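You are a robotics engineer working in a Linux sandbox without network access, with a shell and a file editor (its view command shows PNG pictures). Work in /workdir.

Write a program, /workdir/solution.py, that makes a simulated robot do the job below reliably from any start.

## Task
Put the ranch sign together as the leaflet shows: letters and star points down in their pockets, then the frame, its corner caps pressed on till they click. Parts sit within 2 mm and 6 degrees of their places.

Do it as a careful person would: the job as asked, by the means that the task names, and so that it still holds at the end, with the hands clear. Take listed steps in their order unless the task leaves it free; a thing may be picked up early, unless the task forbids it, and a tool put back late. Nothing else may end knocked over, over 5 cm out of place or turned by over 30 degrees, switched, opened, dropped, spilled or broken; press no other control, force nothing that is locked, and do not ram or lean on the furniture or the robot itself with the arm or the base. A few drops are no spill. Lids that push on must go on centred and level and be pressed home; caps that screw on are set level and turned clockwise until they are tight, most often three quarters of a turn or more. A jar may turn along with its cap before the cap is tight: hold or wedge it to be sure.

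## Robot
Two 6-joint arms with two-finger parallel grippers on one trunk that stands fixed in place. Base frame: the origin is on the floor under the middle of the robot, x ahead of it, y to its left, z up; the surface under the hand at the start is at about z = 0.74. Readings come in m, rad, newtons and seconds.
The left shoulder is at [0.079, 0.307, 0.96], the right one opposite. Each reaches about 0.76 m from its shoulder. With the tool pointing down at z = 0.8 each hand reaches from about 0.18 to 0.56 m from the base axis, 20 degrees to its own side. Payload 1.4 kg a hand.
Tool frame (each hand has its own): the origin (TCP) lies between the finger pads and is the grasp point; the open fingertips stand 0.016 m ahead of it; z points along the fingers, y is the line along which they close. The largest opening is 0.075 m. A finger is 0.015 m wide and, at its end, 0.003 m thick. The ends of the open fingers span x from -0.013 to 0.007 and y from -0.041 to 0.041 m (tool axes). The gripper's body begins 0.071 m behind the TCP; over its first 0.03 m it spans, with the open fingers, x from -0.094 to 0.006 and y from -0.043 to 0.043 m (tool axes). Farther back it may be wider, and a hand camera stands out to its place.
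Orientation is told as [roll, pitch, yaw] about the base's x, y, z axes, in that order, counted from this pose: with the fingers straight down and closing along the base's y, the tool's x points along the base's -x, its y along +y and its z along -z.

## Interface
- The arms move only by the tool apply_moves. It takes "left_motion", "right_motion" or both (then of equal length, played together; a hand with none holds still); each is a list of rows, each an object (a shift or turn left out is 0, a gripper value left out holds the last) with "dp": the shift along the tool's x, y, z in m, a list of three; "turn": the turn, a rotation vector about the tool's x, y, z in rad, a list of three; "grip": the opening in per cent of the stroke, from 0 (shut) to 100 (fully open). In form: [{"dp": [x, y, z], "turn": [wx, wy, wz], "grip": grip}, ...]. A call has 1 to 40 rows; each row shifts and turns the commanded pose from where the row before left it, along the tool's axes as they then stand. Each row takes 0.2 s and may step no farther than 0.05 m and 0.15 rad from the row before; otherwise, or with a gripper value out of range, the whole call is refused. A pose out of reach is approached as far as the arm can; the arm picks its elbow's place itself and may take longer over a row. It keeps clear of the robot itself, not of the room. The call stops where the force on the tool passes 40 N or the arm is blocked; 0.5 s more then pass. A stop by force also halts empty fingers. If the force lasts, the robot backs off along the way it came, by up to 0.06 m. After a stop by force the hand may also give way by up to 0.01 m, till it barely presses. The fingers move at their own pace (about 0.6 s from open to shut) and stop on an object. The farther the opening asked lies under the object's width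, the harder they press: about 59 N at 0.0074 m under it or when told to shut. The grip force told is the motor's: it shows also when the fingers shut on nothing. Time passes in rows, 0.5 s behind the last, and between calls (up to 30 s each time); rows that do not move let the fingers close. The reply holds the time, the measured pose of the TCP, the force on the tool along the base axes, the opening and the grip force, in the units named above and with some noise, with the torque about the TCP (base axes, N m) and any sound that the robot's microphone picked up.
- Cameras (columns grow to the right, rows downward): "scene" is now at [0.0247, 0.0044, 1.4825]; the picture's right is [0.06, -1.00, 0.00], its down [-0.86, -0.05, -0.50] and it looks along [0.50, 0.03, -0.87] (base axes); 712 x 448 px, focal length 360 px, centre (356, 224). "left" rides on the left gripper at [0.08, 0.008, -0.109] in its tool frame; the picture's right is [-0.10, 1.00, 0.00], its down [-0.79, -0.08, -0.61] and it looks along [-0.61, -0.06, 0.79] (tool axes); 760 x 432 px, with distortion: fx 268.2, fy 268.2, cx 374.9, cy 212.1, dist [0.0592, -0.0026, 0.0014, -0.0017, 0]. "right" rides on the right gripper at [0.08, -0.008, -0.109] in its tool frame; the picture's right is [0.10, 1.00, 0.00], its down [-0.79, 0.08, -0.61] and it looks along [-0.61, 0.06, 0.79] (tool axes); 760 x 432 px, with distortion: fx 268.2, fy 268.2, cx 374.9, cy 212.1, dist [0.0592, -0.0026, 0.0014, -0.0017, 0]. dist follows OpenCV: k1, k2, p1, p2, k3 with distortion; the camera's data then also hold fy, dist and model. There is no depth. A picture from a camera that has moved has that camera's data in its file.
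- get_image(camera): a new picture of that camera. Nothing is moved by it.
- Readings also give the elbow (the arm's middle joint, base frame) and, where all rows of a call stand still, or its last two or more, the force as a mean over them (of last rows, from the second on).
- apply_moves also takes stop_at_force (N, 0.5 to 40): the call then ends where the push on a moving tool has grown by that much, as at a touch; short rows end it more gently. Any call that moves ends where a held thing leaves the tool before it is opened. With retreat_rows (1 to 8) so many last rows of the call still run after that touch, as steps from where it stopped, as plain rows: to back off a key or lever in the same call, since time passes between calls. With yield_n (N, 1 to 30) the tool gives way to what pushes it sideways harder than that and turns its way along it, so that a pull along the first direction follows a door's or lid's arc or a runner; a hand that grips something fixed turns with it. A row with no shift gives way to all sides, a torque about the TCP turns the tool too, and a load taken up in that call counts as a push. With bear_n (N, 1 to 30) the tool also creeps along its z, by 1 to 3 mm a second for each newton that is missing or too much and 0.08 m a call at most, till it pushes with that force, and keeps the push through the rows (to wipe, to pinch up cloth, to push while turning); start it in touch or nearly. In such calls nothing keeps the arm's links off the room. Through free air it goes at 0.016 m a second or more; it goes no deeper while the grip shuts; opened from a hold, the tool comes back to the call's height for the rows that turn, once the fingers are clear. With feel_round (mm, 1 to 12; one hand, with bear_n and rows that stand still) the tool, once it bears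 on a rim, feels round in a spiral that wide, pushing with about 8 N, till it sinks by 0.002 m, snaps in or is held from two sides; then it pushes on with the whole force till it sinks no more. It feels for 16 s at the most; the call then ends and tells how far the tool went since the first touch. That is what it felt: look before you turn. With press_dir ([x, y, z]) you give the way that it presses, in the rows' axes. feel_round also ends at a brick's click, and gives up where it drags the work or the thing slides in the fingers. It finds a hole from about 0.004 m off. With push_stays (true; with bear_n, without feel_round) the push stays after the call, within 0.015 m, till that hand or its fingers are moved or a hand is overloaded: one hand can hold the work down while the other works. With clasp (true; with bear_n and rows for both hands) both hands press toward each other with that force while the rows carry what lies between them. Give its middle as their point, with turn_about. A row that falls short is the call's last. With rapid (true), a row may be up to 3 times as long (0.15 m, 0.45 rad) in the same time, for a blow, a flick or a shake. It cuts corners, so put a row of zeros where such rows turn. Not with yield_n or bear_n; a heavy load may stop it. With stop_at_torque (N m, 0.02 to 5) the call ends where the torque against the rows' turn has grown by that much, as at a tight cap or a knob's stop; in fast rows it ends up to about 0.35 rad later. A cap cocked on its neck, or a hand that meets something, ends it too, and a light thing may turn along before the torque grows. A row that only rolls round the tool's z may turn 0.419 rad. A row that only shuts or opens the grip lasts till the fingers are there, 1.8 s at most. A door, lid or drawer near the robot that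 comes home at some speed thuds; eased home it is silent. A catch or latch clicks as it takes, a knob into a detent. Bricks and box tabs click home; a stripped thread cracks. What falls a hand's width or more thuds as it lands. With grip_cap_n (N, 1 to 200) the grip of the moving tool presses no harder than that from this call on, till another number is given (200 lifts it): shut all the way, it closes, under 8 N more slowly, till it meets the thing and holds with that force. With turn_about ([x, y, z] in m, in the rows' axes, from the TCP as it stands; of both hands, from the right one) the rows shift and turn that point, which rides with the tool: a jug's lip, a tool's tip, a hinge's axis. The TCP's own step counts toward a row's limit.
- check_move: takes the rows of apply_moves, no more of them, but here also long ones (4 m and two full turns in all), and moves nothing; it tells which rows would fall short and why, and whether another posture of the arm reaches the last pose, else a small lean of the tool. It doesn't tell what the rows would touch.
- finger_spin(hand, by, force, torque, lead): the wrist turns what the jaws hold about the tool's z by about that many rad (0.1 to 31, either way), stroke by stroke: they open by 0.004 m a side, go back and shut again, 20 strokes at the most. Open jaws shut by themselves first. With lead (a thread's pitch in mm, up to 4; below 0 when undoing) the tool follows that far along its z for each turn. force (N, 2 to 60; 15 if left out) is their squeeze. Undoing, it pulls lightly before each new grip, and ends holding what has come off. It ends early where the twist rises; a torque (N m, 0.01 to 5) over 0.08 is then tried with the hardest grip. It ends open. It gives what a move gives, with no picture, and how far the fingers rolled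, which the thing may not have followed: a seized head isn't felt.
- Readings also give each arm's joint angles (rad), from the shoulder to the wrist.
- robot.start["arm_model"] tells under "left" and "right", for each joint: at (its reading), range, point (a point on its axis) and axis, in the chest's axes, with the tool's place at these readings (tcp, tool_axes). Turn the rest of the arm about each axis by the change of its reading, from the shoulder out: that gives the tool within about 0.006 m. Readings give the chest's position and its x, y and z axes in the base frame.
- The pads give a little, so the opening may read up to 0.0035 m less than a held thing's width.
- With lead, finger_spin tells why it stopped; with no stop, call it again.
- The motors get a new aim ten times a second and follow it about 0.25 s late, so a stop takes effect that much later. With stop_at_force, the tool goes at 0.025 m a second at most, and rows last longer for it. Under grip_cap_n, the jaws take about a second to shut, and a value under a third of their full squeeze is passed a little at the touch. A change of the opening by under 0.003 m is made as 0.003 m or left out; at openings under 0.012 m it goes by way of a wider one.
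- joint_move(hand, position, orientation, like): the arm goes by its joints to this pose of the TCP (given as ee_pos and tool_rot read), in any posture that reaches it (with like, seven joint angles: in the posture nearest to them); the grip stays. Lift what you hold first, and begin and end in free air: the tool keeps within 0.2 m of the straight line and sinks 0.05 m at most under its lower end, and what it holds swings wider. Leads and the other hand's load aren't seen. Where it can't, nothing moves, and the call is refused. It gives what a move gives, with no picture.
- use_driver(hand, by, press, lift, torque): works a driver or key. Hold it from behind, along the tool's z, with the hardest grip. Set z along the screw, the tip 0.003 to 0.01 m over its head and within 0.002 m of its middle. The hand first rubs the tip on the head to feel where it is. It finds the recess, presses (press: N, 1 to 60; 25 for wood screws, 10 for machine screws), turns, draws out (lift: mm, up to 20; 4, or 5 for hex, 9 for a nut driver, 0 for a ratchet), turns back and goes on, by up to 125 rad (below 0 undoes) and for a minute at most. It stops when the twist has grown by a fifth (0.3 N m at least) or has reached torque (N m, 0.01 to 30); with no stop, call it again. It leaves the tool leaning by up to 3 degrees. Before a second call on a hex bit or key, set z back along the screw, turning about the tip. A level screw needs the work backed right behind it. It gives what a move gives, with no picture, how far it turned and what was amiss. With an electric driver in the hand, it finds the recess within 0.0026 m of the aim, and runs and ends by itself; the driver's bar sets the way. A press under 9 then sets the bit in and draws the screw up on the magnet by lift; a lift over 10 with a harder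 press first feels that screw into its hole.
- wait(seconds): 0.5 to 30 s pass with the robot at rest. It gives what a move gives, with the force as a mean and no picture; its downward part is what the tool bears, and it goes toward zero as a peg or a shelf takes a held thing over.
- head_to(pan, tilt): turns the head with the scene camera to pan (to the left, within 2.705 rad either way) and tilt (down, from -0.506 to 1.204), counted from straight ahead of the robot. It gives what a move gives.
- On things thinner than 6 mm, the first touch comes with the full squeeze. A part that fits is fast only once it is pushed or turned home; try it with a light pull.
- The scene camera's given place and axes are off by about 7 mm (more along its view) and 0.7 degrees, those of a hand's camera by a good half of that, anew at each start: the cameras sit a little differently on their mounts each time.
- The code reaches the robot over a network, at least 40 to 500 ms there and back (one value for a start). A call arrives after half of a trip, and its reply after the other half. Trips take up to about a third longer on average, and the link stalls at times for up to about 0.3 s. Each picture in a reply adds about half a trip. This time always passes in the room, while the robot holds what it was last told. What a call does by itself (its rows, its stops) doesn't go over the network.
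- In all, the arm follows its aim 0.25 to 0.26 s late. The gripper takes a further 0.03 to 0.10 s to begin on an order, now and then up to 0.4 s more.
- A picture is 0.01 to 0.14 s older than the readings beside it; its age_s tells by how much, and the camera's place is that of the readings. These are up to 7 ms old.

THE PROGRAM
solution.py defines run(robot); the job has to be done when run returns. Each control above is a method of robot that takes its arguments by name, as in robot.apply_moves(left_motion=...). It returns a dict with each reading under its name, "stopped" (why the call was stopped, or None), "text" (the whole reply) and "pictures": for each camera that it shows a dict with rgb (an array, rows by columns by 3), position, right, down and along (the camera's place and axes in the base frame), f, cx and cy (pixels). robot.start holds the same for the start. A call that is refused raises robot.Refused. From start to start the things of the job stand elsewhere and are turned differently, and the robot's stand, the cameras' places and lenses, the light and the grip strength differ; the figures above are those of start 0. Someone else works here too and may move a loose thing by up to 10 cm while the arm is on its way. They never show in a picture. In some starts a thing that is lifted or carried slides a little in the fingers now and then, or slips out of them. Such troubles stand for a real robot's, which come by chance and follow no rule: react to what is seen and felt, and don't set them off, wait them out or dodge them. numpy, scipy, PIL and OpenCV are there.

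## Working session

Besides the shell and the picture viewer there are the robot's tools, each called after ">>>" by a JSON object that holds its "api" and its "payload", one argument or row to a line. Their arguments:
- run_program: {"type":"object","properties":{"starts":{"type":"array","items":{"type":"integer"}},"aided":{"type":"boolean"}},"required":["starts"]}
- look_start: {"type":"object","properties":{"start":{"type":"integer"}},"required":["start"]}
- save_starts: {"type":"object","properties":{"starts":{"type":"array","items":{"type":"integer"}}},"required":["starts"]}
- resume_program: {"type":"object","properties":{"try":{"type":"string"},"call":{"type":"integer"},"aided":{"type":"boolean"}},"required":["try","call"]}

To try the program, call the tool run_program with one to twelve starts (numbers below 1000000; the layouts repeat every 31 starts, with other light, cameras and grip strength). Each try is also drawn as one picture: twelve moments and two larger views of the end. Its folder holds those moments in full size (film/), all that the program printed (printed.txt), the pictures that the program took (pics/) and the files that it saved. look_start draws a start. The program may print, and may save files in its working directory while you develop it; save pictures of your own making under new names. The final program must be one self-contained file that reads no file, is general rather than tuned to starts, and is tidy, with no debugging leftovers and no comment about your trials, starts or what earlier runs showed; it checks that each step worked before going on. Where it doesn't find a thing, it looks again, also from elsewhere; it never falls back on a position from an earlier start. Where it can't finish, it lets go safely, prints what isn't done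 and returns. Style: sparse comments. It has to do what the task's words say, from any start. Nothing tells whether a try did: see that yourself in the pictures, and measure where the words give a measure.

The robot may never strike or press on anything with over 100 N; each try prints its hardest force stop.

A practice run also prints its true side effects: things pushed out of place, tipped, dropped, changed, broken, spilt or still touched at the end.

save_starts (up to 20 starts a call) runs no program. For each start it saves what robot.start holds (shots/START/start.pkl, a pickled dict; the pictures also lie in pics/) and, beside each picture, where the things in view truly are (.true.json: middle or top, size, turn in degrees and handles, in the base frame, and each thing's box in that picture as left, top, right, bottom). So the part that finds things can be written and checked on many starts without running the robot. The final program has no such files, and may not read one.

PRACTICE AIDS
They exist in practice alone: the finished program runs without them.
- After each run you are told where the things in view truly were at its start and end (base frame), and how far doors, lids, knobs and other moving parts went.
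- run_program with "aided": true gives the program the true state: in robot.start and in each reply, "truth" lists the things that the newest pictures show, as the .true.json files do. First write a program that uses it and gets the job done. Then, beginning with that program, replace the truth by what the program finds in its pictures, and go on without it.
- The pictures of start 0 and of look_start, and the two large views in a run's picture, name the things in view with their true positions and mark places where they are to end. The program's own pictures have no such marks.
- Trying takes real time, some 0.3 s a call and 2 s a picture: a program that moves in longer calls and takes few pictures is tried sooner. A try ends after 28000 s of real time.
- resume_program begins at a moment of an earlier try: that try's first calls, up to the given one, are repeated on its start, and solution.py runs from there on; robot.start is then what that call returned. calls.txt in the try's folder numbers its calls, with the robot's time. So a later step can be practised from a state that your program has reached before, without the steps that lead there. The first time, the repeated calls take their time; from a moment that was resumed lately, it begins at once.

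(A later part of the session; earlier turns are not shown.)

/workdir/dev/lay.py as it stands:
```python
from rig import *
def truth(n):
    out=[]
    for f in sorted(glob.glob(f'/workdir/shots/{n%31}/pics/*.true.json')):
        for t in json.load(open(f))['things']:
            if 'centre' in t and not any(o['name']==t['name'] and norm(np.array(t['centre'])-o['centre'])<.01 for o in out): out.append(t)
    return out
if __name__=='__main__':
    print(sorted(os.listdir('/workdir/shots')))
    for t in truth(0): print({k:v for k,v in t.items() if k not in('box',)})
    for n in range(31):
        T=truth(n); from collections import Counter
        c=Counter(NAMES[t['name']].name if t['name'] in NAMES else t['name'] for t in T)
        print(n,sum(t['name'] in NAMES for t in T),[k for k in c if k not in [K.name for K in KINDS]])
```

View /workdir/view/a.png

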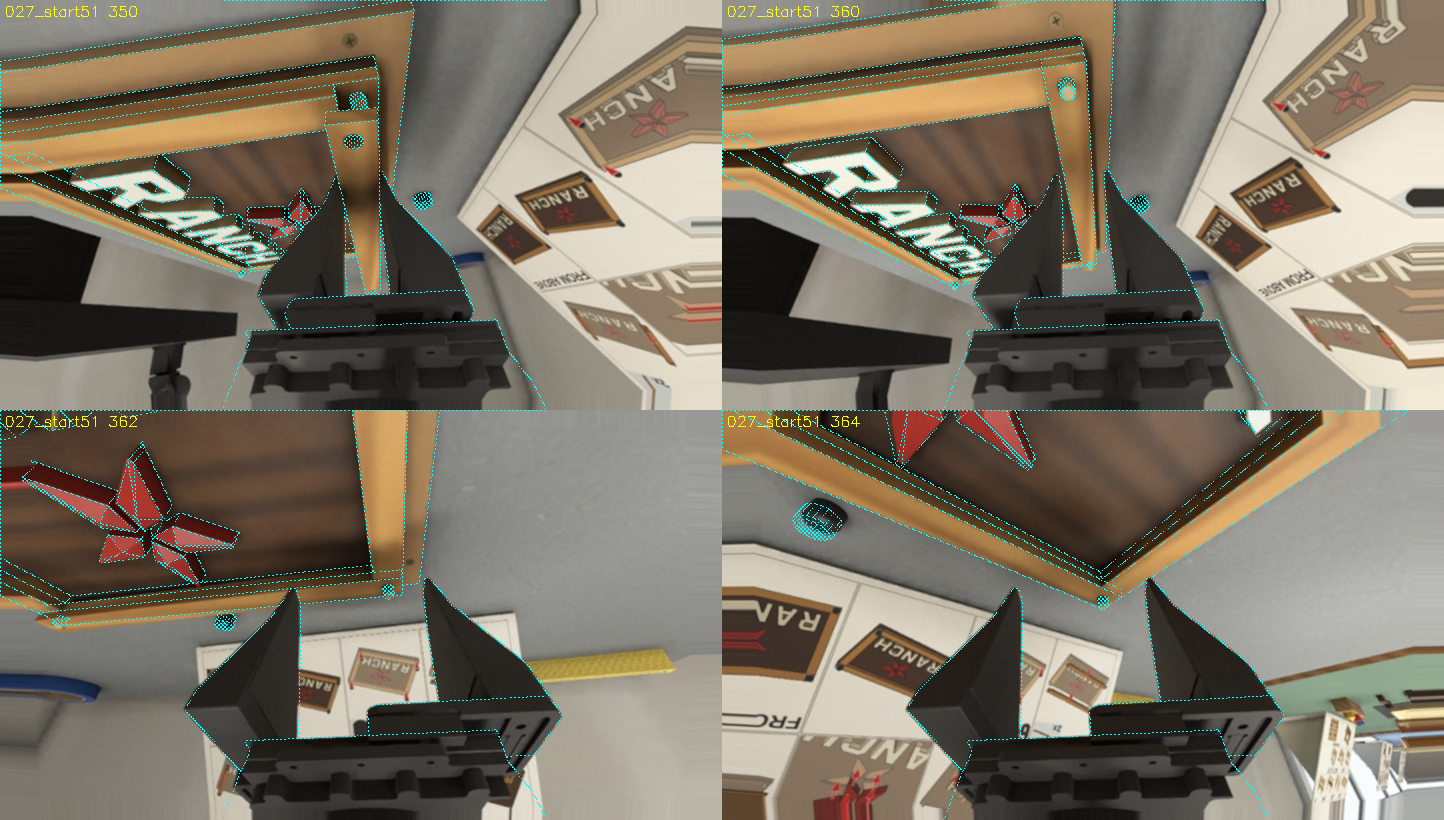

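```bash
cd /workdir/dev; echo 52; python q7.py 027_start52 298 311 'long frame rail'; python q7.py 027_start52 326 338 'long frame rail'; echo 54; python q7.py 027_start54 281 293 'long frame rail'; echo 53; python q7.py 027_start53 315 337 'short frame rail'; cat q7.py
```

```text
52
298 apply_moves 1 [0.253  0.5708 0.7608] [0.   0.27 0.1 ] 0.0219 [0.8, 0.3, 1.0] {'centre': [0.366, 0.581, 0.748], 'tilt': 0} 
299 apply_moves 1 [0.2532 0.5705 0.7607] [0.   0.27 0.1 ] 0.0215 [-0.6, -1.1, 0.7] {'centre': [0.366, 0.581, 0.748], 'tilt': 0} 
300 apply_moves 22 [0.4851 0.316  0.8087] [ 0.01  0.13 -1.59] 0.0215 [1.0, 0.2, -0.5] {'centre': [0.484, 0.206, 0.813], 'tilt': 7} 
301 get_image
302 apply_moves 6 [0.4881 0.3164 0.7973] [-0.    0.12 -1.59] 0.0215 [-3.2, -0.7, 2.1] {'centre': [0.486, 0.205, 0.803], 'tilt': 8} 
303 apply_moves 8 [0.4894 0.3084 0.7926] [-0.    0.11 -1.59] 0.0215 [-2.3, 3.1, -0.4] {'centre': [0.489, 0.201, 0.799], 'tilt': 8} 
304 apply_moves 14 [0.4889 0.3086 0.7816] [-0.01  0.18 -1.59] 0.0215 [-0.7, 0.7, -2.6] {'centre': [0.489, 0.2, 0.78], 'tilt': 4} 
305 apply_moves 22 [0.4883 0.31   0.7798] [-0.    0.24 -1.59] 0.0215 [-2.3, 0.7, 0.3] {'centre': [0.488, 0.2, 0.772], 'tilt': 1} 
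306 apply_moves 25 [0.49   0.3101 0.7772] [ 0.    0.24 -1.59] 0.0215 [-0.5, 0.2, 2.8] {'centre': [0.489, 0.199, 0.77], 'tilt': 2} 
307 apply_moves 2 [0.4902 0.3096 0.7777] [ 0.    0.24 -1.59] 0.0215 [-0.2, 0.8, 1.4] {'centre': [0.489, 0.199, 0.77], 'tilt': 2} 
308 apply_moves 1 [0.4905 0.3096 0.7775] [ 0.    0.24 -1.59] 0.0265 [0.3, 0.3, -0.1] {'centre': [0.489, 0.199, 0.77], 'tilt': 2} 
309 apply_moves 6 [0.491  0.3099 0.8203] [ 0.    0.24 -1.59] 0.0265 [1.7, 0.4, -0.9] {'centre': [0.489, 0.199, 0.77], 'tilt': 2} 
310 get_image
311 apply_moves 16 [0.4446 0.3274 0.8209] [-0.   -0.36  0.06] 0.0749 [1.0, -0.4, 0.3] {'centre': [0.489, 0.199, 0.77], 'tilt': 2} 
326 apply_moves 6 [0.4895 0.3074 0.8084] [-0.   -0.01 -1.6 ] 0.0215 [0.1, -0.5, -2.2] {'centre': [0.487, 0.199, 0.8], 'tilt': 2} 
327 apply_moves 4 [0.4874 0.3176 0.8099] [ 0.   -0.13 -1.59] 0.0215 [2.3, -0.8, -0.9] {'centre': [0.486, 0.206, 0.816], 'tilt': 9} 
328 get_image
329 apply_moves 6 [0.4878 0.3168 0.7977] [ 0.   -0.12 -1.59] 0.0215 [-2.0, -0.2, 1.6] {'centre': [0.487, 0.207, 0.803], 'tilt': 8} 
330 apply_moves 8 [0.4895 0.3084 0.7973] [-0.   -0.12 -1.59] 0.0215 [-2.5, 1.3, 1.0] {'centre': [0.489, 0.2, 0.803], 'tilt': 8} 
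331 apply_moves 14 [0.489  0.3087 0.7808] [-0.   -0.05 -1.59] 0.0215 [1.0, 0.8, -0.8] {'centre': [0.489, 0.199, 0.778], 'tilt': 4} 
332 apply_moves 22 [0.4891 0.3104 0.781 ] [-0.    0.01 -1.59] 0.0215 [-3.0, -0.2, -0.6] {'centre': [0.488, 0.2, 0.772], 'tilt': 1} 
333 apply_moves 25 [0.4904 0.3111 0.7763] [ 0.    0.02 -1.59] 0.0215 [1.1, -1.0, 2.9] {'centre': [0.489, 0.2, 0.766], 'tilt': 0} 
334 apply_moves 2 [0.4905 0.311  0.7768] [ 0.    0.02 -1.59] 0.0215 [-0.7, 0.2, -0.2] {'centre': [0.489, 0.2, 0.766], 'tilt': 0} 
335 apply_moves 1 [0.4905 0.311  0.7767] [ 0.    0.02 -1.59] 0.0264 [-0.7, -0.3, 0.2] {'centre': [0.489, 0.2, 0.766], 'tilt': 0} 
336 apply_moves 6 [0.4901 0.3103 0.8219] [ 0.    0.02 -1.59] 0.0264 [-0.5, 0.5, -1.3] {'centre': [0.489, 0.2, 0.766], 'tilt': 0} 
337 get_image
338 apply_moves 18 [0.288  0.6597 0.8022] [-0.02  0.    0.3 ] 0.0364 [-0.6, -1.5, 0.0] {'centre': [0.401, 0.693, 0.748], 'tilt': 0} 
54
281 apply_moves 1 [0.2886 0.4645 0.7627] [-0.    0.27  0.23] 0.0215 [-1.8, -0.4, -0.1] {'centre': [0.4, 0.488, 0.748], 'tilt': 0} 
282 apply_moves 22 [0.2796 0.1677 0.8111] [-0.01  0.13 -1.56] 0.0215 [-0.3, -0.1, -0.3] {'centre': [0.282, 0.055, 0.812], 'tilt': 7} 
283 get_image
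284 apply_moves 6 [0.2789 0.1683 0.8001] [-0.01  0.13 -1.56] 0.0215 [0.3, -1.6, 2.4] {'centre': [0.281, 0.055, 0.801], 'tilt': 7} 
285 apply_moves 8 [0.2788 0.1606 0.7972] [-0.01  0.13 -1.56] 0.0215 [-0.8, 4.8, -0.7] {'centre': [0.281, 0.05, 0.798], 'tilt': 7} 
286 apply_moves 14 [0.2788 0.1614 0.7875] [-0.01  0.22 -1.56] 0.0215 [0.3, 1.2, -0.9] {'centre': [0.282, 0.049, 0.778], 'tilt': 2} 
287 apply_moves 22 [0.2788 0.1619 0.7878] [-0.02  0.27 -1.57] 0.0215 [-0.8, 1.9, -0.3] {'centre': [0.28, 0.049, 0.778], 'tilt': 2} 
288 apply_moves 25 [0.279  0.1624 0.7824] [-0.01  0.27 -1.56] 0.0215 [-0.4, -0.3, 4.4] {'centre': [0.281, 0.049, 0.775], 'tilt': 3} 
289 apply_moves 2 [0.2785 0.1619 0.7827] [-0.01  0.27 -1.56] 0.0215 [-0.7, 1.3, 2.3] {'centre': [0.281, 0.049, 0.775], 'tilt': 3} 
290 apply_moves 1 [0.2797 0.1612 0.7821] [-0.    0.27 -1.56] 0.0264 [0.0, 1.6, 0.4] {'centre': [0.281, 0.049, 0.775], 'tilt': 3} 
291 apply_moves 6 [0.2798 0.1618 0.8259] [-0.    0.27 -1.56] 0.0264 [0.0, 0.4, -1.1] {'centre': [0.281, 0.049, 0.775], 'tilt': 3} 
292 get_image
293 apply_moves 8 [0.2682 0.2217 0.8216] [-0.01 -0.35 -1.3 ] 0.0751 [0.7, -0.2, 0.3] {'centre': [0.281, 0.049, 0.775], 'tilt': 3} 
53
315 apply_moves 1 [0.266  0.6212 0.7619] [-0.    0.26  0.02] 0.0214 [-1.2, -1.0, 0.3] {'centre': [0.335, 0.62, 0.748], 'tilt': 0} 
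316 apply_moves 16 [0.3117 0.2966 0.8177] [-0.01  0.13 -0.01] 0.0214 [-0.2, 0.4, 0.8] {'centre': [0.379, 0.299, 0.816], 'tilt': 7} 
317 get_image
318 apply_moves 6 [0.3112 0.2961 0.8045] [-0.02  0.13 -0.04] 0.0214 [1.1, 0.8, 4.0] {'centre': [0.378, 0.297, 0.803], 'tilt': 7} 
319 apply_moves 8 [0.3187 0.2978 0.8032] [-0.02  0.14 -0.04] 0.0214 [-1.1, 0.6, 1.3] {'centre': [0.384, 0.297, 0.801], 'tilt': 6} 
320 apply_moves 14 [0.3181 0.2978 0.7937] [-0.03  0.21 -0.04] 0.0214 [-3.7, -0.3, 1.8] {'centre': [0.386, 0.297, 0.786], 'tilt': 3} 
321 apply_moves 22 [0.3185 0.2977 0.7939] [-0.03  0.26 -0.05] 0.0214 [-0.6, -0.2, 2.3] {'centre': [0.386, 0.295, 0.786], 'tilt': 3} 
322 apply_moves 25 [0.3179 0.2984 0.7818] [-0.03  0.27 -0.04] 0.0214 [1.8, -0.4, 6.2] {'centre': [0.384, 0.297, 0.779], 'tilt': 7} 
323 apply_moves 22 [0.3178 0.2979 0.7892] [-0.03  0.27 -0.04] 0.0214 [-0.8, 1.0, -0.2] {'centre': [0.384, 0.298, 0.786], 'tilt': 7} 
324 apply_moves 25 [0.3182 0.2992 0.7814] [-0.02  0.27 -0.03] 0.0214 [2.6, -0.9, 7.0] {'centre': [0.384, 0.299, 0.778], 'tilt': 6} 
325 apply_moves 6 [0.3178 0.2998 0.8142] [-0.02  0.27 -0.02] 0.0214 [0.3, -0.1, -1.3] {'centre': [0.384, 0.299, 0.81], 'tilt': 6} 
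326 apply_moves 3 [0.3118 0.2978 0.8145] [-0.02  0.12 -0.04] 0.0214 [2.1, 0.3, -1.5] {'centre': [0.377, 0.298, 0.82], 'tilt': 15} 
327 get_image
328 apply_moves 6 [0.3122 0.2979 0.8093] [-0.01  0.12 -0.01] 0.0214 [1.0, 1.1, 5.9] {'centre': [0.378, 0.299, 0.816], 'tilt': 15} 
329 apply_moves 8 [0.3147 0.2981 0.8086] [-0.01  0.14 -0.01] 0.0214 [-3.2, -0.2, 1.6] {'centre': [0.379, 0.3, 0.814], 'tilt': 13} 
330 apply_moves 14 [0.3173 0.2983 0.7993] [-0.01  0.21 -0.01] 0.0214 [-0.3, 0.2, 1.5] {'centre': [0.384, 0.3, 0.799], 'tilt': 10} 
331 apply_moves 22 [0.3178 0.2987 0.7952] [-0.01  0.26 -0.01] 0.0214 [-1.5, -0.1, 0.1] {'centre': [0.385, 0.299, 0.792], 'tilt': 7} 
332 apply_moves 25 [0.3178 0.2991 0.782 ] [-0.01  0.27 -0.  ] 0.0214 [0.9, 0.1, 5.2] {'centre': [0.385, 0.3, 0.779], 'tilt': 7} 
333 apply_moves 2 [0.3178 0.2991 0.7823] [-0.01  0.27 -0.  ] 0.0214 [1.0, 0.1, 4.5] {'centre': [0.385, 0.3, 0.779], 'tilt': 7} 
334 apply_moves 1 [0.3177 0.2987 0.7824] [-0.01  0.27 -0.01] 0.0265 [0.5, -0.6, 1.6] {'centre': [0.385, 0.3, 0.779], 'tilt': 7} 
335 apply_moves 6 [0.3175 0.2996 0.8272] [-0.01  0.26 -0.  ] 0.0265 [0.0, 0.3, -1.4] {'centre': [0.385, 0.3, 0.779], 'tilt': 7} 
336 get_image
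337 apply_moves 9 [0.2777 0.2829 0.8327] [-0.    0.    0.78] 0.0751 [2.5, -0.4, -0.2] {'centre': [0.385, 0.3, 0.779], 'tilt': 7} 
from rp import *
run,a,b=sys.argv[1],int(sys.argv[2]),int(sys.argv[3]); name=sys.argv[4] if len(sys.argv)>4 else 'star point'
L=data(run)['log']
for k in range(a-1,b):
    l=L[k]; r=l['reply']; side='left' if 'left_motion' in l['args'] else 'right'
    if 'truth' not in r or side+'_ee_pos' not in r: print(k+1,l['name']); continue
    p=np.array(r[side+'_ee_pos']); T=[t for t in r['truth'] if t['name']==name]
    t=min(T,key=lambda t:norm(t['centre']-p)) if T else {}
    print(k+1,l['name'],len(l['args'].get(side+'_motion',[])),p,np.round(r[side+'_tool_rot'],2),r[side+'_gripper_width'],r[side+'_contact_force'],{k:v for k,v in t.items() if k in('centre','tilt','turn')},r.get('heard') or '')
```

```bash
cd /workdir/dev; python rp.py "[('027_start52',[301,310]),('027_start54',[283,292]),('027_start53',[327,336])]" "n=2,scale=.9,raw=False"
```

```text
(no output)
```

View /workdir/view/a.png

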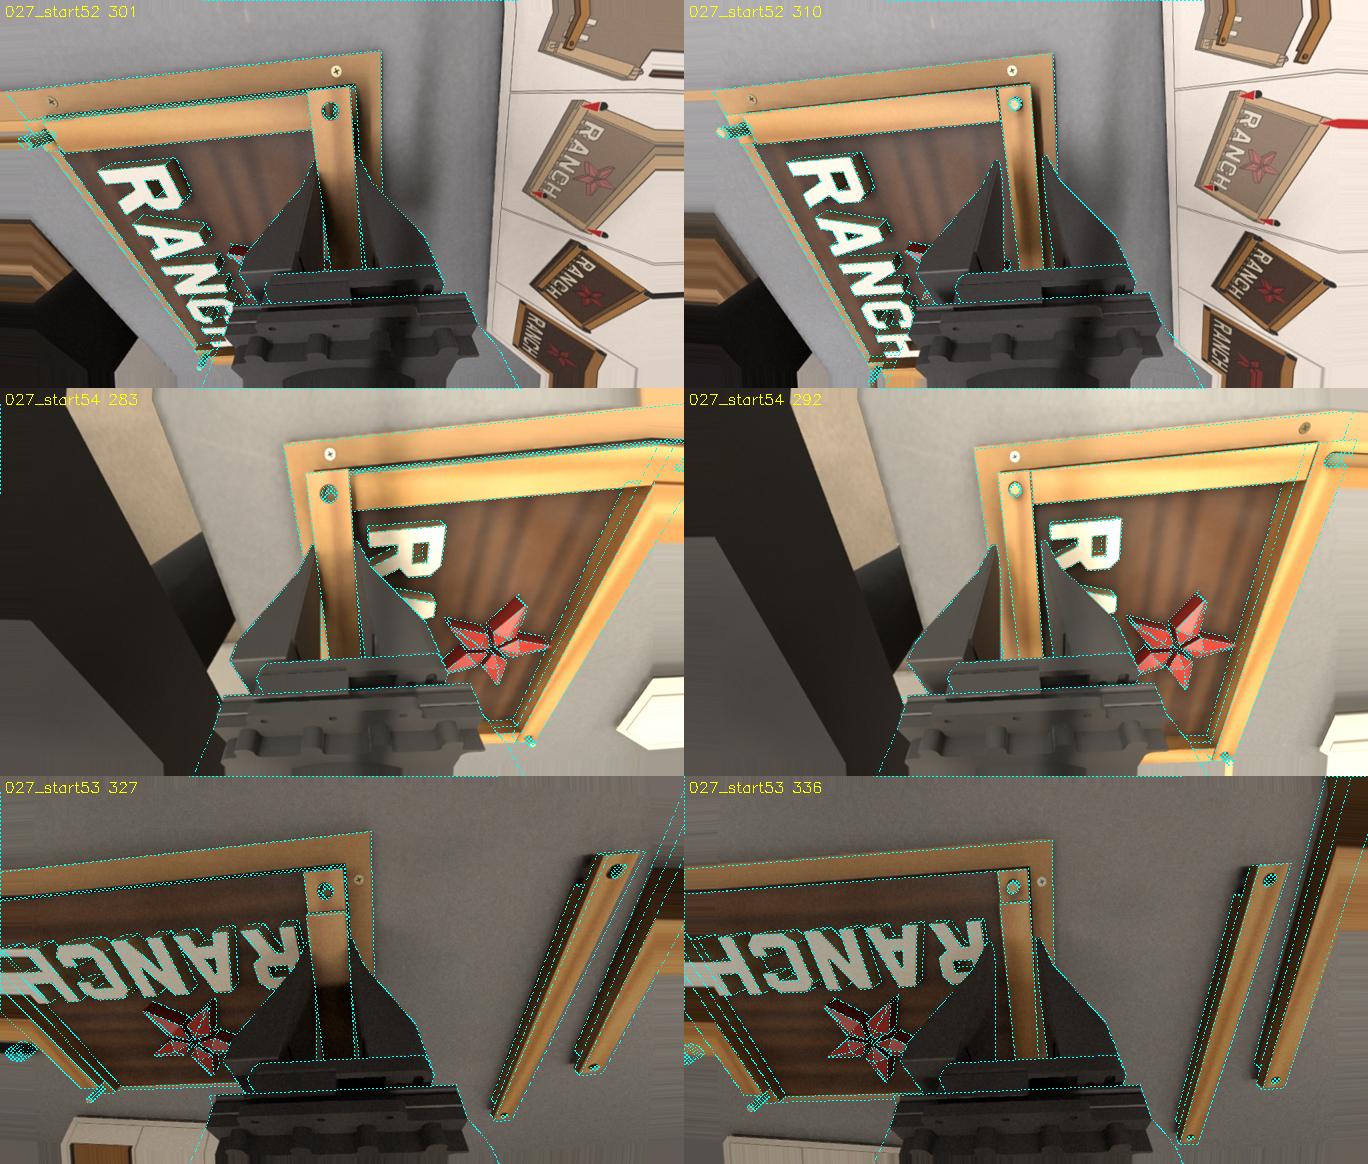

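```bash
cd /workdir; cat src/g_survey.py
```

```text
# ---------------------------------------------------------------- the table from the head's camera

CELL = 0.002
TABLE = np.array([(-0.64, -0.218), (0.64, -0.218), (0.64, 0.46), (-0.64, 0.46)])


def ramp(x, zero, one):
    return np.clip((x - zero) / (one - zero), 0, 1).astype(np.float32)


def disc(size):
    return cv2.getStructuringElement(cv2.MORPH_ELLIPSE, (size, size))


def blobs(mask, least):
    _, labels, stats, _ = cv2.connectedComponentsWithStats(mask.astype(np.uint8))
    return [np.argwhere(labels == k)[:, ::-1] for k in np.argsort(-stats[:, 4]) if k and stats[k, 4] >= least]


class Chart:
    """A picture laid flat on a level plane; columns run along x and rows along y."""

    def __init__(self, view, camera, low, high, z, cell=CELL):
        self.eye, self.low, self.z, self.cell = camera[:3, 3], np.array(low), z, cell
        self.xy = np.stack(np.meshgrid(*(np.arange(a, b, cell) for a, b in zip(low, high))), -1)
        uv = view.project(apply(inv(camera), np.insert(self.xy, 2, z, -1)))
        self.rgb, self.seen = view.read(uv.clip(-1e4, 1e4), view.rgb), view.inside(uv)

    def cast(self, X, z):
        """Where the rays through these points meet another height."""
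        return self.eye + (X - self.eye) * (self.eye[2] - z) / np.maximum(self.eye[2] - X[..., 2:], 0.02)

    def cells(self, X):
        return (self.cast(X, self.z)[..., :2] - self.low) / self.cell

    def point(self, cell, z):
        return self.cast(np.insert(self.low + np.array(cell) * self.cell, 2, self.z, -1), z)

    def cover(self, X, grow=0):
        mask = np.zeros(self.seen.shape, np.uint8)
        cv2.fillConvexPoly(mask, np.round(hull(self.cells(X))).astype(np.int32), 1)
        return cv2.dilate(mask, disc(1 + 2 * grow)) > 0

    def turned(self, image, yaw):
        """The image turned so that the direction yaw runs along its rows, and the way back."""
        size = int(np.hypot(*image.shape))
        M = np.c_[rz(yaw)[:2, :2], np.array(image.shape[::-1]) / 2 - rz(yaw)[:2, :2] @ (size / 2, size / 2)]
        return cv2.warpAffine(image, M, (size, size), flags=cv2.INTER_LINEAR | cv2.WARP_INVERSE_MAP), M


def best_of(score):
    _, top, _, at = cv2.minMaxLoc(score)
    return top, np.array(at, float)


def find_board(view):
    chart = Chart(view, view.told, (0.22, -0.4), (0.85, 0.5), FACE_Z, 0.004)
    r, g, b = np.moveaxis(chart.rgb / np.median(chart.rgb[chart.seen], 0), -1, 0)
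    brown, found = np.float32((r > 1.25 * b) & (r > 1.1 * g) & chart.seen), []
    for yaw in np.arange(-120, -59, 4) * DEG:
        image, back = chart.turned(brown, yaw)
        top, at = best_of(2 * cv2.blur(image, (89, 67)) - cv2.blur(image, (99, 77)))
        found.append((top, yaw, *chart.point(back @ (*at, 1), FACE_Z)))
    _, yaw, x, y, z = max(found)
    return flat(x, y, z, yaw)


class Survey:
    """Finds the loose parts, and whatever else stands on the table, by their colours and outlines."""

    def __init__(self, view, bench=None, hands=(), camera=None, kinds=KINDS):
        self.view, self.bench, self.kinds = view, bench or Bench(find_board(view)), kinds
        self.camera = self.aim_camera(bench is None) if camera is None else camera
        if self.camera is None:
            return
        bench = self.bench
        table = apply(bench.board, np.insert(TABLE, 2, TABLE_Z - FACE_Z, 1))
        chart = self.chart = Chart(view, self.camera, table.min(0)[:2] - 0.05, table.max(0)[:2] + 0.03, FACE_Z)
        self.known = (chart.cover(table) | chart.cover(table + (0, 0, 0.018))) & chart.seen
        self.board = chart.cover(apply(bench.board, BOARD.V), 1)
        r, g, b = np.moveaxis(chart.rgb / self.table_grey(), -1, 0)
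        brightest = np.maximum(r, np.maximum(g, b))
        self.cream, self.red = ramp(np.minimum(g, b), 1.12, 1.42), ramp(r - 1.9 * g + 0.5 * b, -0.1, 0.2)
        self.wood = ramp(r - b, 0.25, 0.5) * ramp(g, 0.7, 0.9) * ramp(np.abs(b / (g + 0.01) - 0.68), 0.17, 0.1)
        self.dark = ramp(brightest, 0.72, 0.5) * ramp(r - b, 0.2, 0.08)
        self.vivid = brightest - np.minimum(r, np.minimum(g, b)) > 0.35
        self.known &= cv2.morphologyEx(np.uint8(brightest < 0.62) * ~self.board, cv2.MORPH_OPEN, disc(17)) == 0
        if camera is None:
            bench.leaflet = self.find_leaflet() or bench.leaflet
        if bench.leaflet:
            self.known &= ~chart.cover(bench.leaflet.sheet, 2)
        for points in hands:
            self.known &= ~chart.cover(points, 3)
        for part in bench.parts:
            if part.kind.whole in kinds:
                self.known &= ~chart.cover(apply(part.T, part.kind.shape.V), 1)

    def aim_camera(self, first):
        """Where the camera is, by the board's outline. The first picture fixes the board's own place."""
        bench, told = self.bench, self.view.told
        rows = [row for row in bench.scenery(told) if row[2] is True or row[2].place is not None]
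        fit = self.view.fit([row[:2] for row in rows], range(len(rows)), inv(told) @ bench.board,
                            spread(15, 15, 8, 0.7, 0.7, 2), (16, 8, 3, 2), 3)
        if fit.share < 0.4:
            return None
        if first:
            bench.board = level(told @ fit.T, FACE_Z)
        return bench.board @ inv(fit.T)

    def table_grey(self):
        rgb, free = self.chart.rgb, self.known & ~self.board
        grey = np.median(rgb[free], 0)
        n = rgb / grey
        bare = np.float32(free & (np.ptp(n, axis=-1) < 0.15) & (n[..., 1] > 0.6) & (n[..., 1] < 1.25))
        return (cv2.blur(rgb * bare[..., None], (41, 41)) + 0.1 * grey) / (cv2.blur(bare, (41, 41)) + 0.1)[..., None]

    def find_leaflet(self):
        """The upright white sheet, as an obstacle that leans back from its foot."""
        view, chart = self.view, self.chart
        grey = np.median(chart.rgb[self.known & ~self.board], 0)
        white = np.uint8((view.even > np.minimum(1.35 * grey, 235)).all(-1))
        white[int(0.62 * view.h):] = 0
        for pixels in blobs(white, 1500)[:3]:
            outline = np.float32(hull(pixels))
            quad = cv2.approxPolyDP(outline, 0.03 * cv2.arcLength(outline, True), True)[:, 0]
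            if len(quad) != 4:
                continue
            quad = quad[np.argsort(-quad[:, 1])]
            rays = apply(self.camera, np.c_[(quad - view.c) / view.f, np.ones(4)])
            A, B, C, D = chart.cast(rays, TABLE_Z)
            if not 0.2 < norm(A - B) < 0.6 or norm(A + B - 2 * self.bench.board[:3, 3]) > 0.9:
                continue
            top = np.clip(chart.eye[2] - (chart.eye[2] - TABLE_Z) * norm(A - B) / norm(C - D), 0.9, 1.1)
            C, D = chart.cast(rays[2:], top)
            along = (B - A) / norm(B - A)
            normal = np.cross(along, (C + D - A - B) / 2)
            normal *= np.sign(normal @ (chart.eye - A)) / norm(normal)
            back = -0.25 * normal[:2] / norm(normal[:2])
            feet = [A[:2] - 0.005 * along[:2], B[:2] + 0.005 * along[:2]]
            block = Block(feet + [p + back for p in feet], top, (normal, normal @ A + 0.005))
            block.sheet = np.array([A, B, C, D])
            return block

    def stencil(self, kind, T, origin, size):
        """Weights for a part's look at T: for its top or whole outline, and against a rim round it."""
        X, fine = apply(T, kind.shape.V), np.zeros((4 * size, 4 * size), np.uint8)
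        cells = self.chart.cells(X) - origin
        loops = [cells[loop] for loop in kind.shape.faces[-1][0]] if kind in LETTER_KINDS else [hull(cells)]
        cv2.fillPoly(fine, [np.round(4 * loop + 1.5).astype(np.int32) for loop in loops], 255)
        inside = cv2.GaussianBlur(cv2.resize(fine, (size, size), interpolation=cv2.INTER_AREA) / np.float32(255),
                                  (0, 0), 0.6)
        weights = (2 * inside - 1) * cv2.dilate(np.uint8(inside > 0.5), disc(7))
        return np.float32(weights / np.abs(weights).sum())

    def small_parts(self, kinds, colour):
        """Candidates as (score, part) at each patch of this colour."""
        chart, found = self.chart, []
        size = 2 * int(kinds[0].radius / CELL + 9)
        field = np.pad((2 * colour - 1) * self.known, size)
        solid = cv2.morphologyEx(np.uint8(colour * self.known > 0.5), cv2.MORPH_OPEN, disc(3))
        for cells in blobs(cv2.morphologyEx(solid, cv2.MORPH_CLOSE, disc(5)), 25)[:14]:
            middle = cells.mean(0).round()
            low, high = np.minimum(cells.min(0) + 3, middle - 6), np.maximum(cells.max(0) - 3, middle + 6)
            (x0, y0), (x1, y1) = (low + size // 2).astype(int), (high + 3 * size // 2).astype(int)
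            floor = self.bench.floor(chart.point(middle, FACE_Z + 0.01))
            spot = chart.point(middle, floor + 0.012)
            for kind in kinds:
                yaws = np.arange(0, kind.period or 1e-6, 7.5 * DEG)
                scores = np.array([cv2.matchTemplate(field[y0:y1, x0:x1], self.stencil(
                    kind, flat(*spot[:2], floor, yaw), middle - size // 2, size), cv2.TM_CCORR) for yaw in yaws])
                for _ in range(1 + int(len(cells) * CELL ** 2 > 2.2 * kind.radius ** 2) * 2):
                    k, j, i = np.unravel_index(scores.argmax(), scores.shape)
                    at = chart.point(low + (i, j), floor + 0.012)
                    found.append((scores[k, j, i], Part(kind, flat(*at[:2], floor, yaws[k]))))
                    scores[:, max(j - 6, 0):j + 7, max(i - 6, 0):i + 7] = -1
        return found

    def rails(self):
        chart, found = self.chart, []
        face = chart.cover(apply(self.bench.board, np.insert(box(0.16, 0.114), 2, 0, 1)), 0)
        field = np.float32((2 * self.wood - 1) * (self.known & (face | ~self.board)))
        field = cv2.resize(field, None, fx=0.5, fy=0.5, interpolation=cv2.INTER_AREA)
        for yaw in np.arange(0, 180, 1.5) * DEG:
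            image, back = chart.turned(field, yaw)
            for kind in (LONG, SHORT):
                n = 2 * int(kind.outline[:, 0].max() / CELL / 2) + 1
                inside, longer, wider = (cv2.boxFilter(image, -1, size, normalize=False)
                                         for size in ((n, 5), (n + 12, 5), (n, 9)))
                score = (0.5 * inside / (5 * n) - 0.3 * (longer - inside) / 60 - 0.2 * (wider - inside) / (4 * n))
                score[inside < 0.3 * 5 * n] = 0
                for _ in range(3):
                    top, at = best_of(score)
                    if top < 0.4:
                        break
                    cv2.rectangle(score, tuple((at - (n, 3)).astype(int)), tuple((at + (n, 3)).astype(int)), 0, -1)
                    cell = 2 * (back @ (*at, 1)) + 0.5
                    floor = self.bench.floor(chart.point(cell, FACE_Z + 0.016))
                    found.append((top, Part(kind, flat(*chart.point(cell, floor + 0.016)[:2], floor, yaw))))
        return found

    def loose_parts(self):
        """The best candidates that don't overlap, no more of a kind than are still to be placed."""
        found = (self.small_parts(LETTER_KINDS, self.cream) + self.small_parts([STAR], self.red)
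                 + self.small_parts([CAP], self.dark) + self.rails())
        parts, taken = [], np.zeros(self.known.shape, bool)
        for score, part in sorted(found, key=lambda row: -row[0]):
            kind = part.kind
            if (score < 0.45 or kind not in self.kinds or any(alike(p, part) for p in self.bench.ruled_out)
                    or sum(p.kind.whole is kind for p in parts + self.bench.parts) >= len(kind.places)):
                continue
            cover = self.chart.cover(apply(part.T, np.insert(kind.outline, 2, kind.height, 1)))
            if (cover & taken).sum() < 0.25 * cover.sum():
                part.score = score  #DEV
                parts.append(part)
                taken |= cover
        return parts

    def obstacles(self, parts):
        chart, rest = self.chart, (self.vivid | (self.cream > 0.5)) & self.known & ~self.board
        for part in parts:
            rest &= ~chart.cover(apply(part.T, part.kind.shape.V), 4)
        things = [chart.point(cells, TABLE_Z + 0.012)[:, :2] for cells in blobs(cv2.erode(np.uint8(rest), disc(3)), 60)]
        return [Block(grown(hull(P), 0.003), TABLE_Z + 0.045) for P in things]
```

```bash
cd /workdir; cat src/d_view.py; cat dev/xb.py; cat dev/x4.py
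```

```text
# ---------------------------------------------------------------- pictures

FINE = 4
HALF = 3
NEAR = 0.012
VIVID = np.float32(2 * np.eye(3) - 1 / 3)


def clip_near(P):
    out = []
    for a, b in zip(P, np.roll(P, -1, 0)):
        if a[2] >= NEAR:
            out.append(a)
        if (a[2] >= NEAR) != (b[2] >= NEAR):
            out.append(a + (b - a) * (NEAR - a[2]) / (b[2] - a[2]))
    return np.array(out)


class Fit:
    """A fitted pose, with its covariance, the share of its edges that were seen, and their number."""

    def __init__(self, T, cov=None, share=0.0, count=0):
        self.T, self.cov, self.share, self.count = T, cov, share, count


class View:
    """A picture in which shapes are fitted by their edges. Poses are in the camera's frame."""

    def __init__(self, pic):
        self.rgb = np.asarray(pic["rgb"], np.float32)
        self.soft = cv2.GaussianBlur(self.rgb, (0, 0), 0.6) @ VIVID
        self.h, self.w = self.rgb.shape[:2]
        self.f, self.c = pic["f"], np.array([pic["cx"], pic["cy"]])
        self.dist = np.array(pic.get("dist", np.zeros(5)), float)
        self.told = tidy(pose(np.array([pic["right"], pic["down"], pic["along"]]).T, pic["position"]))
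        self.even = self.read(np.stack(np.meshgrid(np.arange(self.w), np.arange(self.h)), -1), self.rgb)

    def project(self, X):
        return X[..., :2] / np.maximum(X[..., 2:], 1e-4) * self.f + self.c

    def distort(self, uv):
        x, y = np.moveaxis((uv - self.c) / self.f, -1, 0)
        k1, k2, p1, p2, k3 = self.dist
        r = np.minimum(x * x + y * y, 9)
        g = 1 + r * (k1 + r * (k2 + r * k3))
        return np.stack([x * g + 2 * p1 * x * y + p2 * (r + 2 * x * x),
                         y * g + p1 * (r + 2 * y * y) + 2 * p2 * x * y], -1) * self.f + self.c

    def read(self, uv, image=None):
        raw = self.distort(uv).astype(np.float32)
        return cv2.remap(self.soft if image is None else image, raw, None, cv2.INTER_CUBIC,
                         borderMode=cv2.BORDER_REPLICATE)

    def inside(self, uv, edge=2):
        raw = self.distort(uv)
        return ((raw >= edge) & (raw <= (self.w - 1 - edge, self.h - 1 - edge))).all(-1)

    def paint(self, items):
        """Face numbers, FINE times finer than the picture; later items cover earlier ones."""
        ids = np.zeros((self.h * FINE, self.w * FINE), np.uint16)
        firsts, colours, first = [], [np.array([[140.0, 135, 128]])], 1
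        for shape, T in items:
            X, eye = apply(T, shape.V), inv(T)[:3, 3]
            uv = self.project(X)
            fine = np.round(((uv + 0.5) * FINE - 0.5).clip(-1e5, 1e5) * 16).astype(np.int32)
            away = shape.centres - eye
            front = (away * shape.normals).sum(1) < 0
            for f in np.lexsort((-(away ** 2).sum(1), shape.layers)):
                if not front[f]:
                    continue
                loops = []
                for loop in shape.faces[f][0]:
                    if X[loop, 2].min() >= NEAR:
                        loops.append(fine[loop])
                    elif X[loop, 2].max() > NEAR:
                        cut = self.project(clip_near(X[loop]))
                        loops.append(np.round(((cut + 0.5) * FINE - 0.5) * 16).astype(np.int32))
                if loops:
                    cv2.fillPoly(ids, loops, int(first + f), cv2.LINE_8, 4)
            firsts.append(first)
            colours.append(shape.colours)
            first += len(shape.faces)
        return ids, firsts + [first], np.vstack(colours)

    def tint(self, ids, colours, uv, trust):
        """The faces' colours as this picture shows them round the points uv."""
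        small, near = ids[FINE // 2::FINE, FINE // 2::FINE], np.zeros((self.h, self.w), np.uint8)
        near[uv[:, 1].astype(int).clip(0, self.h - 1), uv[:, 0].astype(int).clip(0, self.w - 1)] = 1
        cross = cv2.getStructuringElement(cv2.MORPH_CROSS, (3, 3))
        pure = (cv2.erode(small, cross) == cv2.dilate(small, cross)) & (cv2.dilate(near, np.ones((15, 15))) > 0)
        k, seen = small[pure], self.even[pure]
        n = np.bincount(k, minlength=len(colours))[:, None]
        total = np.stack([np.bincount(k, seen[:, c], len(colours)) for c in range(3)], 1)
        colours = colours + trust * (total - n * colours) / (n + 12)
        if n[0] > 50:
            colours[0] = np.median(seen[k == 0], 0)
        return colours

    def edge_points(self, shape, T, gap):
        eye = inv(T)[:3, 3]
        front = ((shape.centres - eye) * shape.normals).sum(1) < 0
        a, b, f, g = shape.edges.T
        live = np.flatnonzero(np.where(shape.soft, front[f] != front[g], front[f] | front[g]))
        A, B = shape.V[a[live]], shape.V[b[live]]
        depth = np.maximum(apply(T, (A + B) / 2)[:, 2], 0.1)
        n = np.maximum(np.linalg.norm(B - A, axis=1) * self.f / depth / gap, 1).astype(int)
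        e = np.repeat(np.arange(len(live)), n)
        s = (np.arange(n.sum()) - np.repeat(np.cumsum(n) - n, n) + 0.5) / n[e]
        return live[e], A[e] + (B - A)[e] * s[:, None], (B - A)[e]

    def measure(self, items, moving, reach, gap, trust):
        """Slides the painted profile of each edge point across the picture and scores each shift."""
        ids, firsts, colours = self.paint(items)
        rows = []
        for k in moving:
            shape, T = items[k]
            edge, P, along = self.edge_points(shape, T, gap)
            rows.append(np.c_[apply(T, P), along @ T[:3, :3].T, shape.edges[edge, 2:] + firsts[k]])
        rows = np.vstack(rows)
        rows = rows[(rows[:, 2] > 0.03) & self.inside(self.project(rows[:, :3]), 5)]
        if len(rows) < 6:
            return None
        X = rows[:, :3]
        uv = self.project(X)
        colours = self.tint(ids, colours, uv, trust) @ VIVID
        t = self.project(X + 0.01 * rows[:, 3:6]) - uv
        t /= np.linalg.norm(t, axis=1, keepdims=True) + 1e-12
        n = t[:, ::-1] * (1, -1)

        def grid(across):
            return (uv[:, None, None] + n[:, None, None] * across[:, None, None]
                    + t[:, None, None] * np.array([-1.0, 0, 1])[:, None])

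        across = np.arange(-(HALF + 1) * 4, (HALF + 1) * 4 + 1) / 4
        fine = np.round((grid(across) + 0.5) * FINE - 0.5).astype(int)
        faces = ids[fine[..., 1].clip(0, self.h * FINE - 1), fine[..., 0].clip(0, self.w * FINE - 1)]
        middle = faces[:, np.abs(across) <= 0.5, 1]
        keep = ((middle == rows[:, 6:7]) | (middle == rows[:, 7:8])).any(1)
        model, m = colours[faces].mean(2), len(across) // 2
        model[:, m - 1], model[:, m + 1] = model[:, m - 2], model[:, m + 2]
        model[:, m] = (model[:, m - 2] + model[:, m + 2]) / 2
        model = 4 * gaussian_filter1d(model, 4 * 0.95, axis=1, order=1, mode="nearest")[:, 4:-4:2]
        taper = np.cos(np.linspace(-1.2, 1.2, model.shape[1]))[:, None] ** 2
        power = (model ** 2 * taper).sum((1, 2))
        keep &= power > 40
        if keep.sum() < 6:
            return None
        X, uv, n, t, model, power = (v[keep] for v in (X, uv, n, t, model, power))
        spots = grid(np.arange(-(reach + HALF) * 2 - 1, (reach + HALF) * 2 + 2) / 2)
        seen = self.read(spots.reshape(len(X), -1, 2)).reshape(len(X), -1, 3, 3).mean(2)
        seen = np.lib.stride_tricks.sliding_window_view(seen[:, 2:] - seen[:, :-2], model.shape[1], axis=1)
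        dot = np.einsum("jdck,jkc->jd", seen, (model * taper).astype(np.float32))
        own = np.einsum("jdck,jdck,k->jd", seen, seen, taper[:, 0].astype(np.float32))
        score = dot / np.sqrt(power[:, None] * (own + 0.04 * power[:, None] + 25))
        return X, n, score.clip(0, 1) ** 2, dot / np.sqrt(power[:, None])

    def slopes(self, X, n, frame):
        """How far each edge point moves across its edge as the frame shifts and turns."""
        z = X[:, 2:]
        g = np.c_[n, -(n * X[:, :2]).sum(1, keepdims=True) / z] * self.f / z
        g = g @ frame[:3, :3]
        return np.c_[g, np.cross(apply(inv(frame), X), g)]

    @staticmethod
    def peaks(score, strength, expect, width):
        reach = (score.shape[1] - 1) / 4
        at = np.arange(score.shape[1]) / 2 - reach
        top = np.zeros(score.shape, bool)
        top[:, 1:-1] = (strength[:, 1:-1] >= strength[:, :-2]) & (strength[:, 1:-1] > strength[:, 2:])
        k = (top * score * np.exp(-0.5 * ((at - expect[:, None]) / width) ** 2)).argmax(1).clip(1, len(at) - 2)
        j = np.arange(len(k))
        a, b, c = strength[j, k - 1], strength[j, k], strength[j, k + 1]
        off = at[k] + (0.25 * (a - c) / np.minimum(a - 2 * b + c, -1e-6)).clip(-0.5, 0.5)
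        return off, score[j, k] * top[j, k], b

    def fit(self, items, moving, frame, sigma, reaches=(6, 3, 2), gap=4.0):
        """Moves the items numbered in moving, which ride on frame, onto their edges in the picture."""
        items, total, rng, frame = list(items), np.zeros(6), np.random.default_rng(0), tidy(frame)
        info = np.diag(1 / sigma ** 2) if sigma.ndim == 1 else np.linalg.inv(sigma)
        root, start, result = np.linalg.cholesky(np.linalg.inv(info)), frame, Fit(frame)
        for turn, reach in enumerate(reaches):
            found = self.measure(items, moving, reach, gap * (1 + (reach > 8)), 1 if turn and reach <= 3 else 0.3)
            if found is None:
                return Fit(frame)
            X, n, score, strength = found
            J, step = self.slopes(X, n, frame), np.zeros(6)
            if reach > 4:
                step = self.search(J, score, reach, root * (1 if turn == 0 else 0.4), rng)
            for width in (2.0, 1.2, 0.8, 0.6):
                off, quality, contrast = self.peaks(score, strength, J @ step, 1.5 * width)
                miss = off - J @ step
                w = quality ** 2 / (0.16 + (4 / np.maximum(contrast, 1)) ** 2) / (1 + (miss / width) ** 2) ** 2 / 2
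                H = J.T * w @ J + info
                step = np.linalg.solve(H, J.T * w @ off - info @ total)
            move = frame @ to_pose(step) @ inv(frame)
            frame = tidy(move @ frame)
            total = to_vec(inv(start) @ frame)
            for k in moving:
                items[k] = (items[k][0], move @ items[k][1])
            good = (quality > 0.45) & (np.abs(off - J @ step) < 0.8)
            result = Fit(frame, np.linalg.inv(H), float(good.mean()), int(good.sum()))
        return result

    @staticmethod
    def search(J, score, reach, root, rng):
        rows, best, size = np.arange(len(J))[:, None], np.zeros((6, 1)), 1.0
        back = np.linalg.inv(root)
        weight = np.sqrt((J @ np.linalg.inv(J.T @ J + back.T @ back) * J).sum(1))
        weight /= weight.sum() + 1e-12
        scale = min(1.0, 0.6 * reach / np.median(np.linalg.norm(J @ root, axis=1)))
        for blur, count in ((reach / 5, 1500), (reach / 8, 600), (reach / 14, 400), (0.6, 300)):
            field = gaussian_filter1d(maximum_filter1d(score ** 2, 1 + 2 * int(blur), 1), 2 * max(blur, 0.6), 1)
            field = np.pad(field, ((0, 0), (1, 1)))
            tries = np.c_[best, best[:, rng.integers(best.shape[1], size=count)]
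                          + scale * size * root @ rng.standard_normal((6, count))]
            k = np.round(2 * (J @ tries + reach) + 1).astype(int).clip(0, field.shape[1] - 1)
            value = weight @ field[rows, k] - 0.003 * ((back @ tries) ** 2).sum(0)
            best, size = tries[:, np.argsort(-value)[:8]], size * 0.45
        return best[:, 0]
# python xb.py RUN N expfile ["cfg"] : solution.py that restores the state of sight N and runs exp(job, arm, part)
import glob,sys,pickle,base64
run,n,exp=sys.argv[1],int(sys.argv[2]),sys.argv[3]
S=pickle.load(open(f'/workdir/runs/{run}/log.pkl','rb'))['sights']
s=[s for s in S if s['n']==n][0]
s={k:(v.tolist() if hasattr(v,'tolist') else v) for k,v in s.items()}; s['parts']=[(a,T.tolist(),None if p is None else int(p)) for a,T,p in s['parts']]
src=''.join(open(f).read() for f in sorted(glob.glob('/workdir/src/*.py')))
src="import os\nos.environ['OMP_NUM_THREADS']=os.environ['OPENBLAS_NUM_THREADS']='1'\n"+src+open('/workdir/dev/devblock.py').read()+'_CFG = dict(%s)\n'%(sys.argv[4] if len(sys.argv)>4 else '')
src+='_S = %r\n'%s+'''
def _run(robot):
    s = {k: np.array(v) if isinstance(v, list) and k != 'parts' else v for k, v in _S.items()}
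    job = Job(robot); b = job.bench = Bench(s['board'])
    for k, T, place in s['parts']:
        p = Part((KINDS + TUMBLED)[k], np.array(T)); p.place = place; p.sure = True; b.parts.append(p)
    arm = job.busy = [a for a in job.arms if a.side == s['side']][0]; job.ready.add(arm)
    arm.body.z, arm.body.P, arm.body.spot = s['z'], s['P'], s['spot']
    arm.grasp, arm.taken, arm.held = s['grasp'], s['taken'], None if s['held'] is None else b.parts[s['held']]
    arm.jump(shift(z=0.004) @ arm.at)
    exp(job, arm, arm.held)
def tru(part, goal, arm=None):
    T = [t for t in _LOG[-1]['reply'].get('truth', []) if _NAMES.get(t['name']) is part.kind.whole]
    return min(T, key=lambda t: norm(t['centre'] - (arm.at @ arm.grasp if arm else goal)[:3, 3])) if T else None
'''+open(exp).read()
open('/workdir/solution.py','w').write(src); compile(src,'solution.py','exec'); print('resume at',n-1)
def exp(job, arm, part):
    now = arm.at @ arm.grasp
    goal = min((job.bench.goal(STAR, k) for k in range(5)), key=lambda T: norm(to_vec(inv(T) @ now)[3:]))
    job.hover(arm, goal @ ENTRIES[STAR][0].hover)
    g, mid = arm.grasp, arm.grasp[:3, 3]
    note('tip', apply(inv(g), np.array([(6.3, 0, 15.5), (-4.5, 0, 15.5)]) * MM) * 1e3)
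    def rep(w): t = tru(part, goal, arm); note(w, mmdeg(inv(goal) @ arm.at @ g), t['centre'], t['tilt'], t['foot_top_z'], arm.reading('contact_force'))
    T = goal @ shift(0, 0.012, POCKET)
    arm.go(shift(z=0.01) @ T @ inv(g)); rep('above')
    for f in (2, 5):
        arm.work([(4, T @ inv(g), (0, 0, -f), mid)]); rep('on face')
    arm.grip(0.03); rep('open')
    for d in (0, 3, 6, 9):
        arm.work([(4, shift(z=-d * MM) @ T @ inv(g), (0, 0, -2), mid)]); rep('down %d' % d)
```

```bash
cd /workdir/dev; for d in ../runs/01[5-9]_* ../runs/02*; do [ -f $d/out.txt ] && grep -A3 "long rail .* to [01] " $d/out.txt | grep -A1 "  try [1-9]" | sed 's/#[0-9]* //g' | sed "s|^|$(basename $d) |" | cut -c1-460; done 2>/dev/null | head -40; cat p1.py | head -40; ls *.pkl
```

```text
021_start69   try 7 (resync [ 7.1 -3.5 3.4 0.4 1.5 -0.2] )
021_start69 b0.67/1098 d2.5 h0.39|0.39 [-1.4 0.1 0.7 0.3 0. 0.1] (-6.8 -2.1 0.2) (0.4 0.5 -6.6) (0.7 1.0 -5.3) (0.2 0.6 -4.4) end [ 0.2 2.1 11.6 13. 0.3 -0.1] HOME
021_start81   try 3 (via 21 0 ) (resync [ 7.6 -2.5 4.2 0.1 1.6 -0.7] )
021_start81 b0.67/1054 d3.4 h0.62|0.62 [ 0. 0. -0.7 0. 0. 0.2] (-6.3 -0.1 -0.8) (1.9 -0.0 -15.7) (-0.7 0.6 -13.0) (0.7 0.4 -16.4) end [ 0.7 1.7 0.3 5.2 -0. 0.2] HOME
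026_start36   try 3 (via 21 0 ) b0.64/1190 d4.6 h0.26|0.36 [ 1.8 0.1 -0.9 0.3 0.3 0.2] (-6.9 0.3 -1.2) (-3.0 -0.3 -4.7) S(2.1 -1.2 -3.8) (1.1 -4.1 -2.5) (-5.2 0.3 -3.8) S(7.6 1.4 -3.5) (8.5 -0.0 -12.1) (6.1 0.1 -10.2) (-1.1 20.2 -22.6) end [-1.2 21.8 -8.6 8.7 1. 0.1] HOME
026_start36 b0.52/1201 d2.3 s0.43/304 rise -0.2   LEFT True TRUTH z0.758 tilt 0
027_start46   try 1 (via 21 0 ) b0.69/1166 d2.2 h0.68|0.67 [ 0.4 -0.3 -1.3 0.1 -0.2 -0.2] (-6.7 -3.1 0.2) (-5.4 -1.2 0.4) S(2.0 -0.2 0.1) (1.0 0.7 -14.7) (0.3 1.1 -12.3) (0.5 1.4 -14.6) end [0.4 2.1 1.3 2.8 0.3 0.1] HOME
027_start46 b0.64/1224 d3.6 s0.90/298 rise 3.5 b0.70/1308 d1.9 s0.49/403 rise 0.1 inspected long rail 1 1
027_start51   try 3 (via 21 0 ) b0.67/1290 d3.5 h0.74 [-1. -0.1 -0.8 0.3 0.4 0.2] (-7.2 -0.3 0.2) (-3.2 -0.5 -0.1) S(1.6 0.0 0.1) (0.5 1.2 -15.0) (-0.2 1.2 -13.1) (0.1 1.4 -14.4) end [0.1 2.8 1.8 5.1 0.1 0.3] HOME
027_start51 b0.61/1358 d2.4 s0.90/383 rise 9.2 b0.53/738 d2.3 s0.62/605 rise 8.6 inspected long rail 0 1
from lay import *
from collections import Counter
class FakeArm:
    def __init__(s,side): s.side=side; s.sign=1 if side=='left' else -1; s.body=Body(s.sign)
S=pickle.load(open(sys.argv[1],'rb')); done=set(); arms=[FakeArm('left'),FakeArm('right')]
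for k,p in S.items():
    n=int(k.split('start')[1])%31
    if n in done or (len(sys.argv)>2 and n not in eval(sys.argv[2])): continue
    done.add(n); s=Survey(View(p)); b=s.bench; b.parts=[q for q in s.loose_parts() if q.score>.7]; b.others=s.obstacles(b.parts); o=[]; t0=time.time(); moves=0
    for kinds in (LETTER_KINDS,[STAR],[SHORT],[LONG],[CAP]):
        last=None
        for it in range(25):
            parts=sorted(b.loose(kinds),key=lambda p:(p is not last,KINDS.index(p.kind),norm((p.T-b.board)[:2,3])))
            if not parts: break
            for part in parts:
                P=Planner(b,arms,part,Counter()); m=P.best()
                if m: break
            if m:
                moves+=1; w=(' '+part.kind.name[:2]+':')*(part is not last)+'%s%d'%(m.arm.side[0].upper(),round(m.grasp.lean/DEG))+('(%.0f)'%P.total if P.total>6 and part is not last else '')
                if m.place is not None and getattr(m.entries[0],'bank',0): w+='b%d'%round(m.entries[0].bank/DEG)
                part.T=m.end; part.place=m.place; last=part; o.append(w); continue
            for part in parts:
                d=best_drag(b,arms,part)
                if d: break
            r=min(norm(part.T[:2,3]-a.body.shoulder[:2]) for a in arms)
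            if d:
                o.append(' ~%s r%.3f %s%d/%.0f'%(part.kind.name[:2],r,d.arm.side[0],tilt_of(d.start@pose(DOWN))/DEG,1e3*d.arm.body.rough(d.start)[1])); part.T=d.stroke@part.T; last=None
            else:
                o.append(' NONE %s r%.3f'%(part.kind.name,r)); part.place=b.open_places(part.kind)[0]; part.T=b.goal(part.kind,part.place)
    print(n,moves,'%.0fs'%(time.time()-t0),''.join(o))
bfit.pkl
bposes.pkl
gfit.pkl
j1.pkl
layouts.pkl
surveys.pkl
t5.pkl
```

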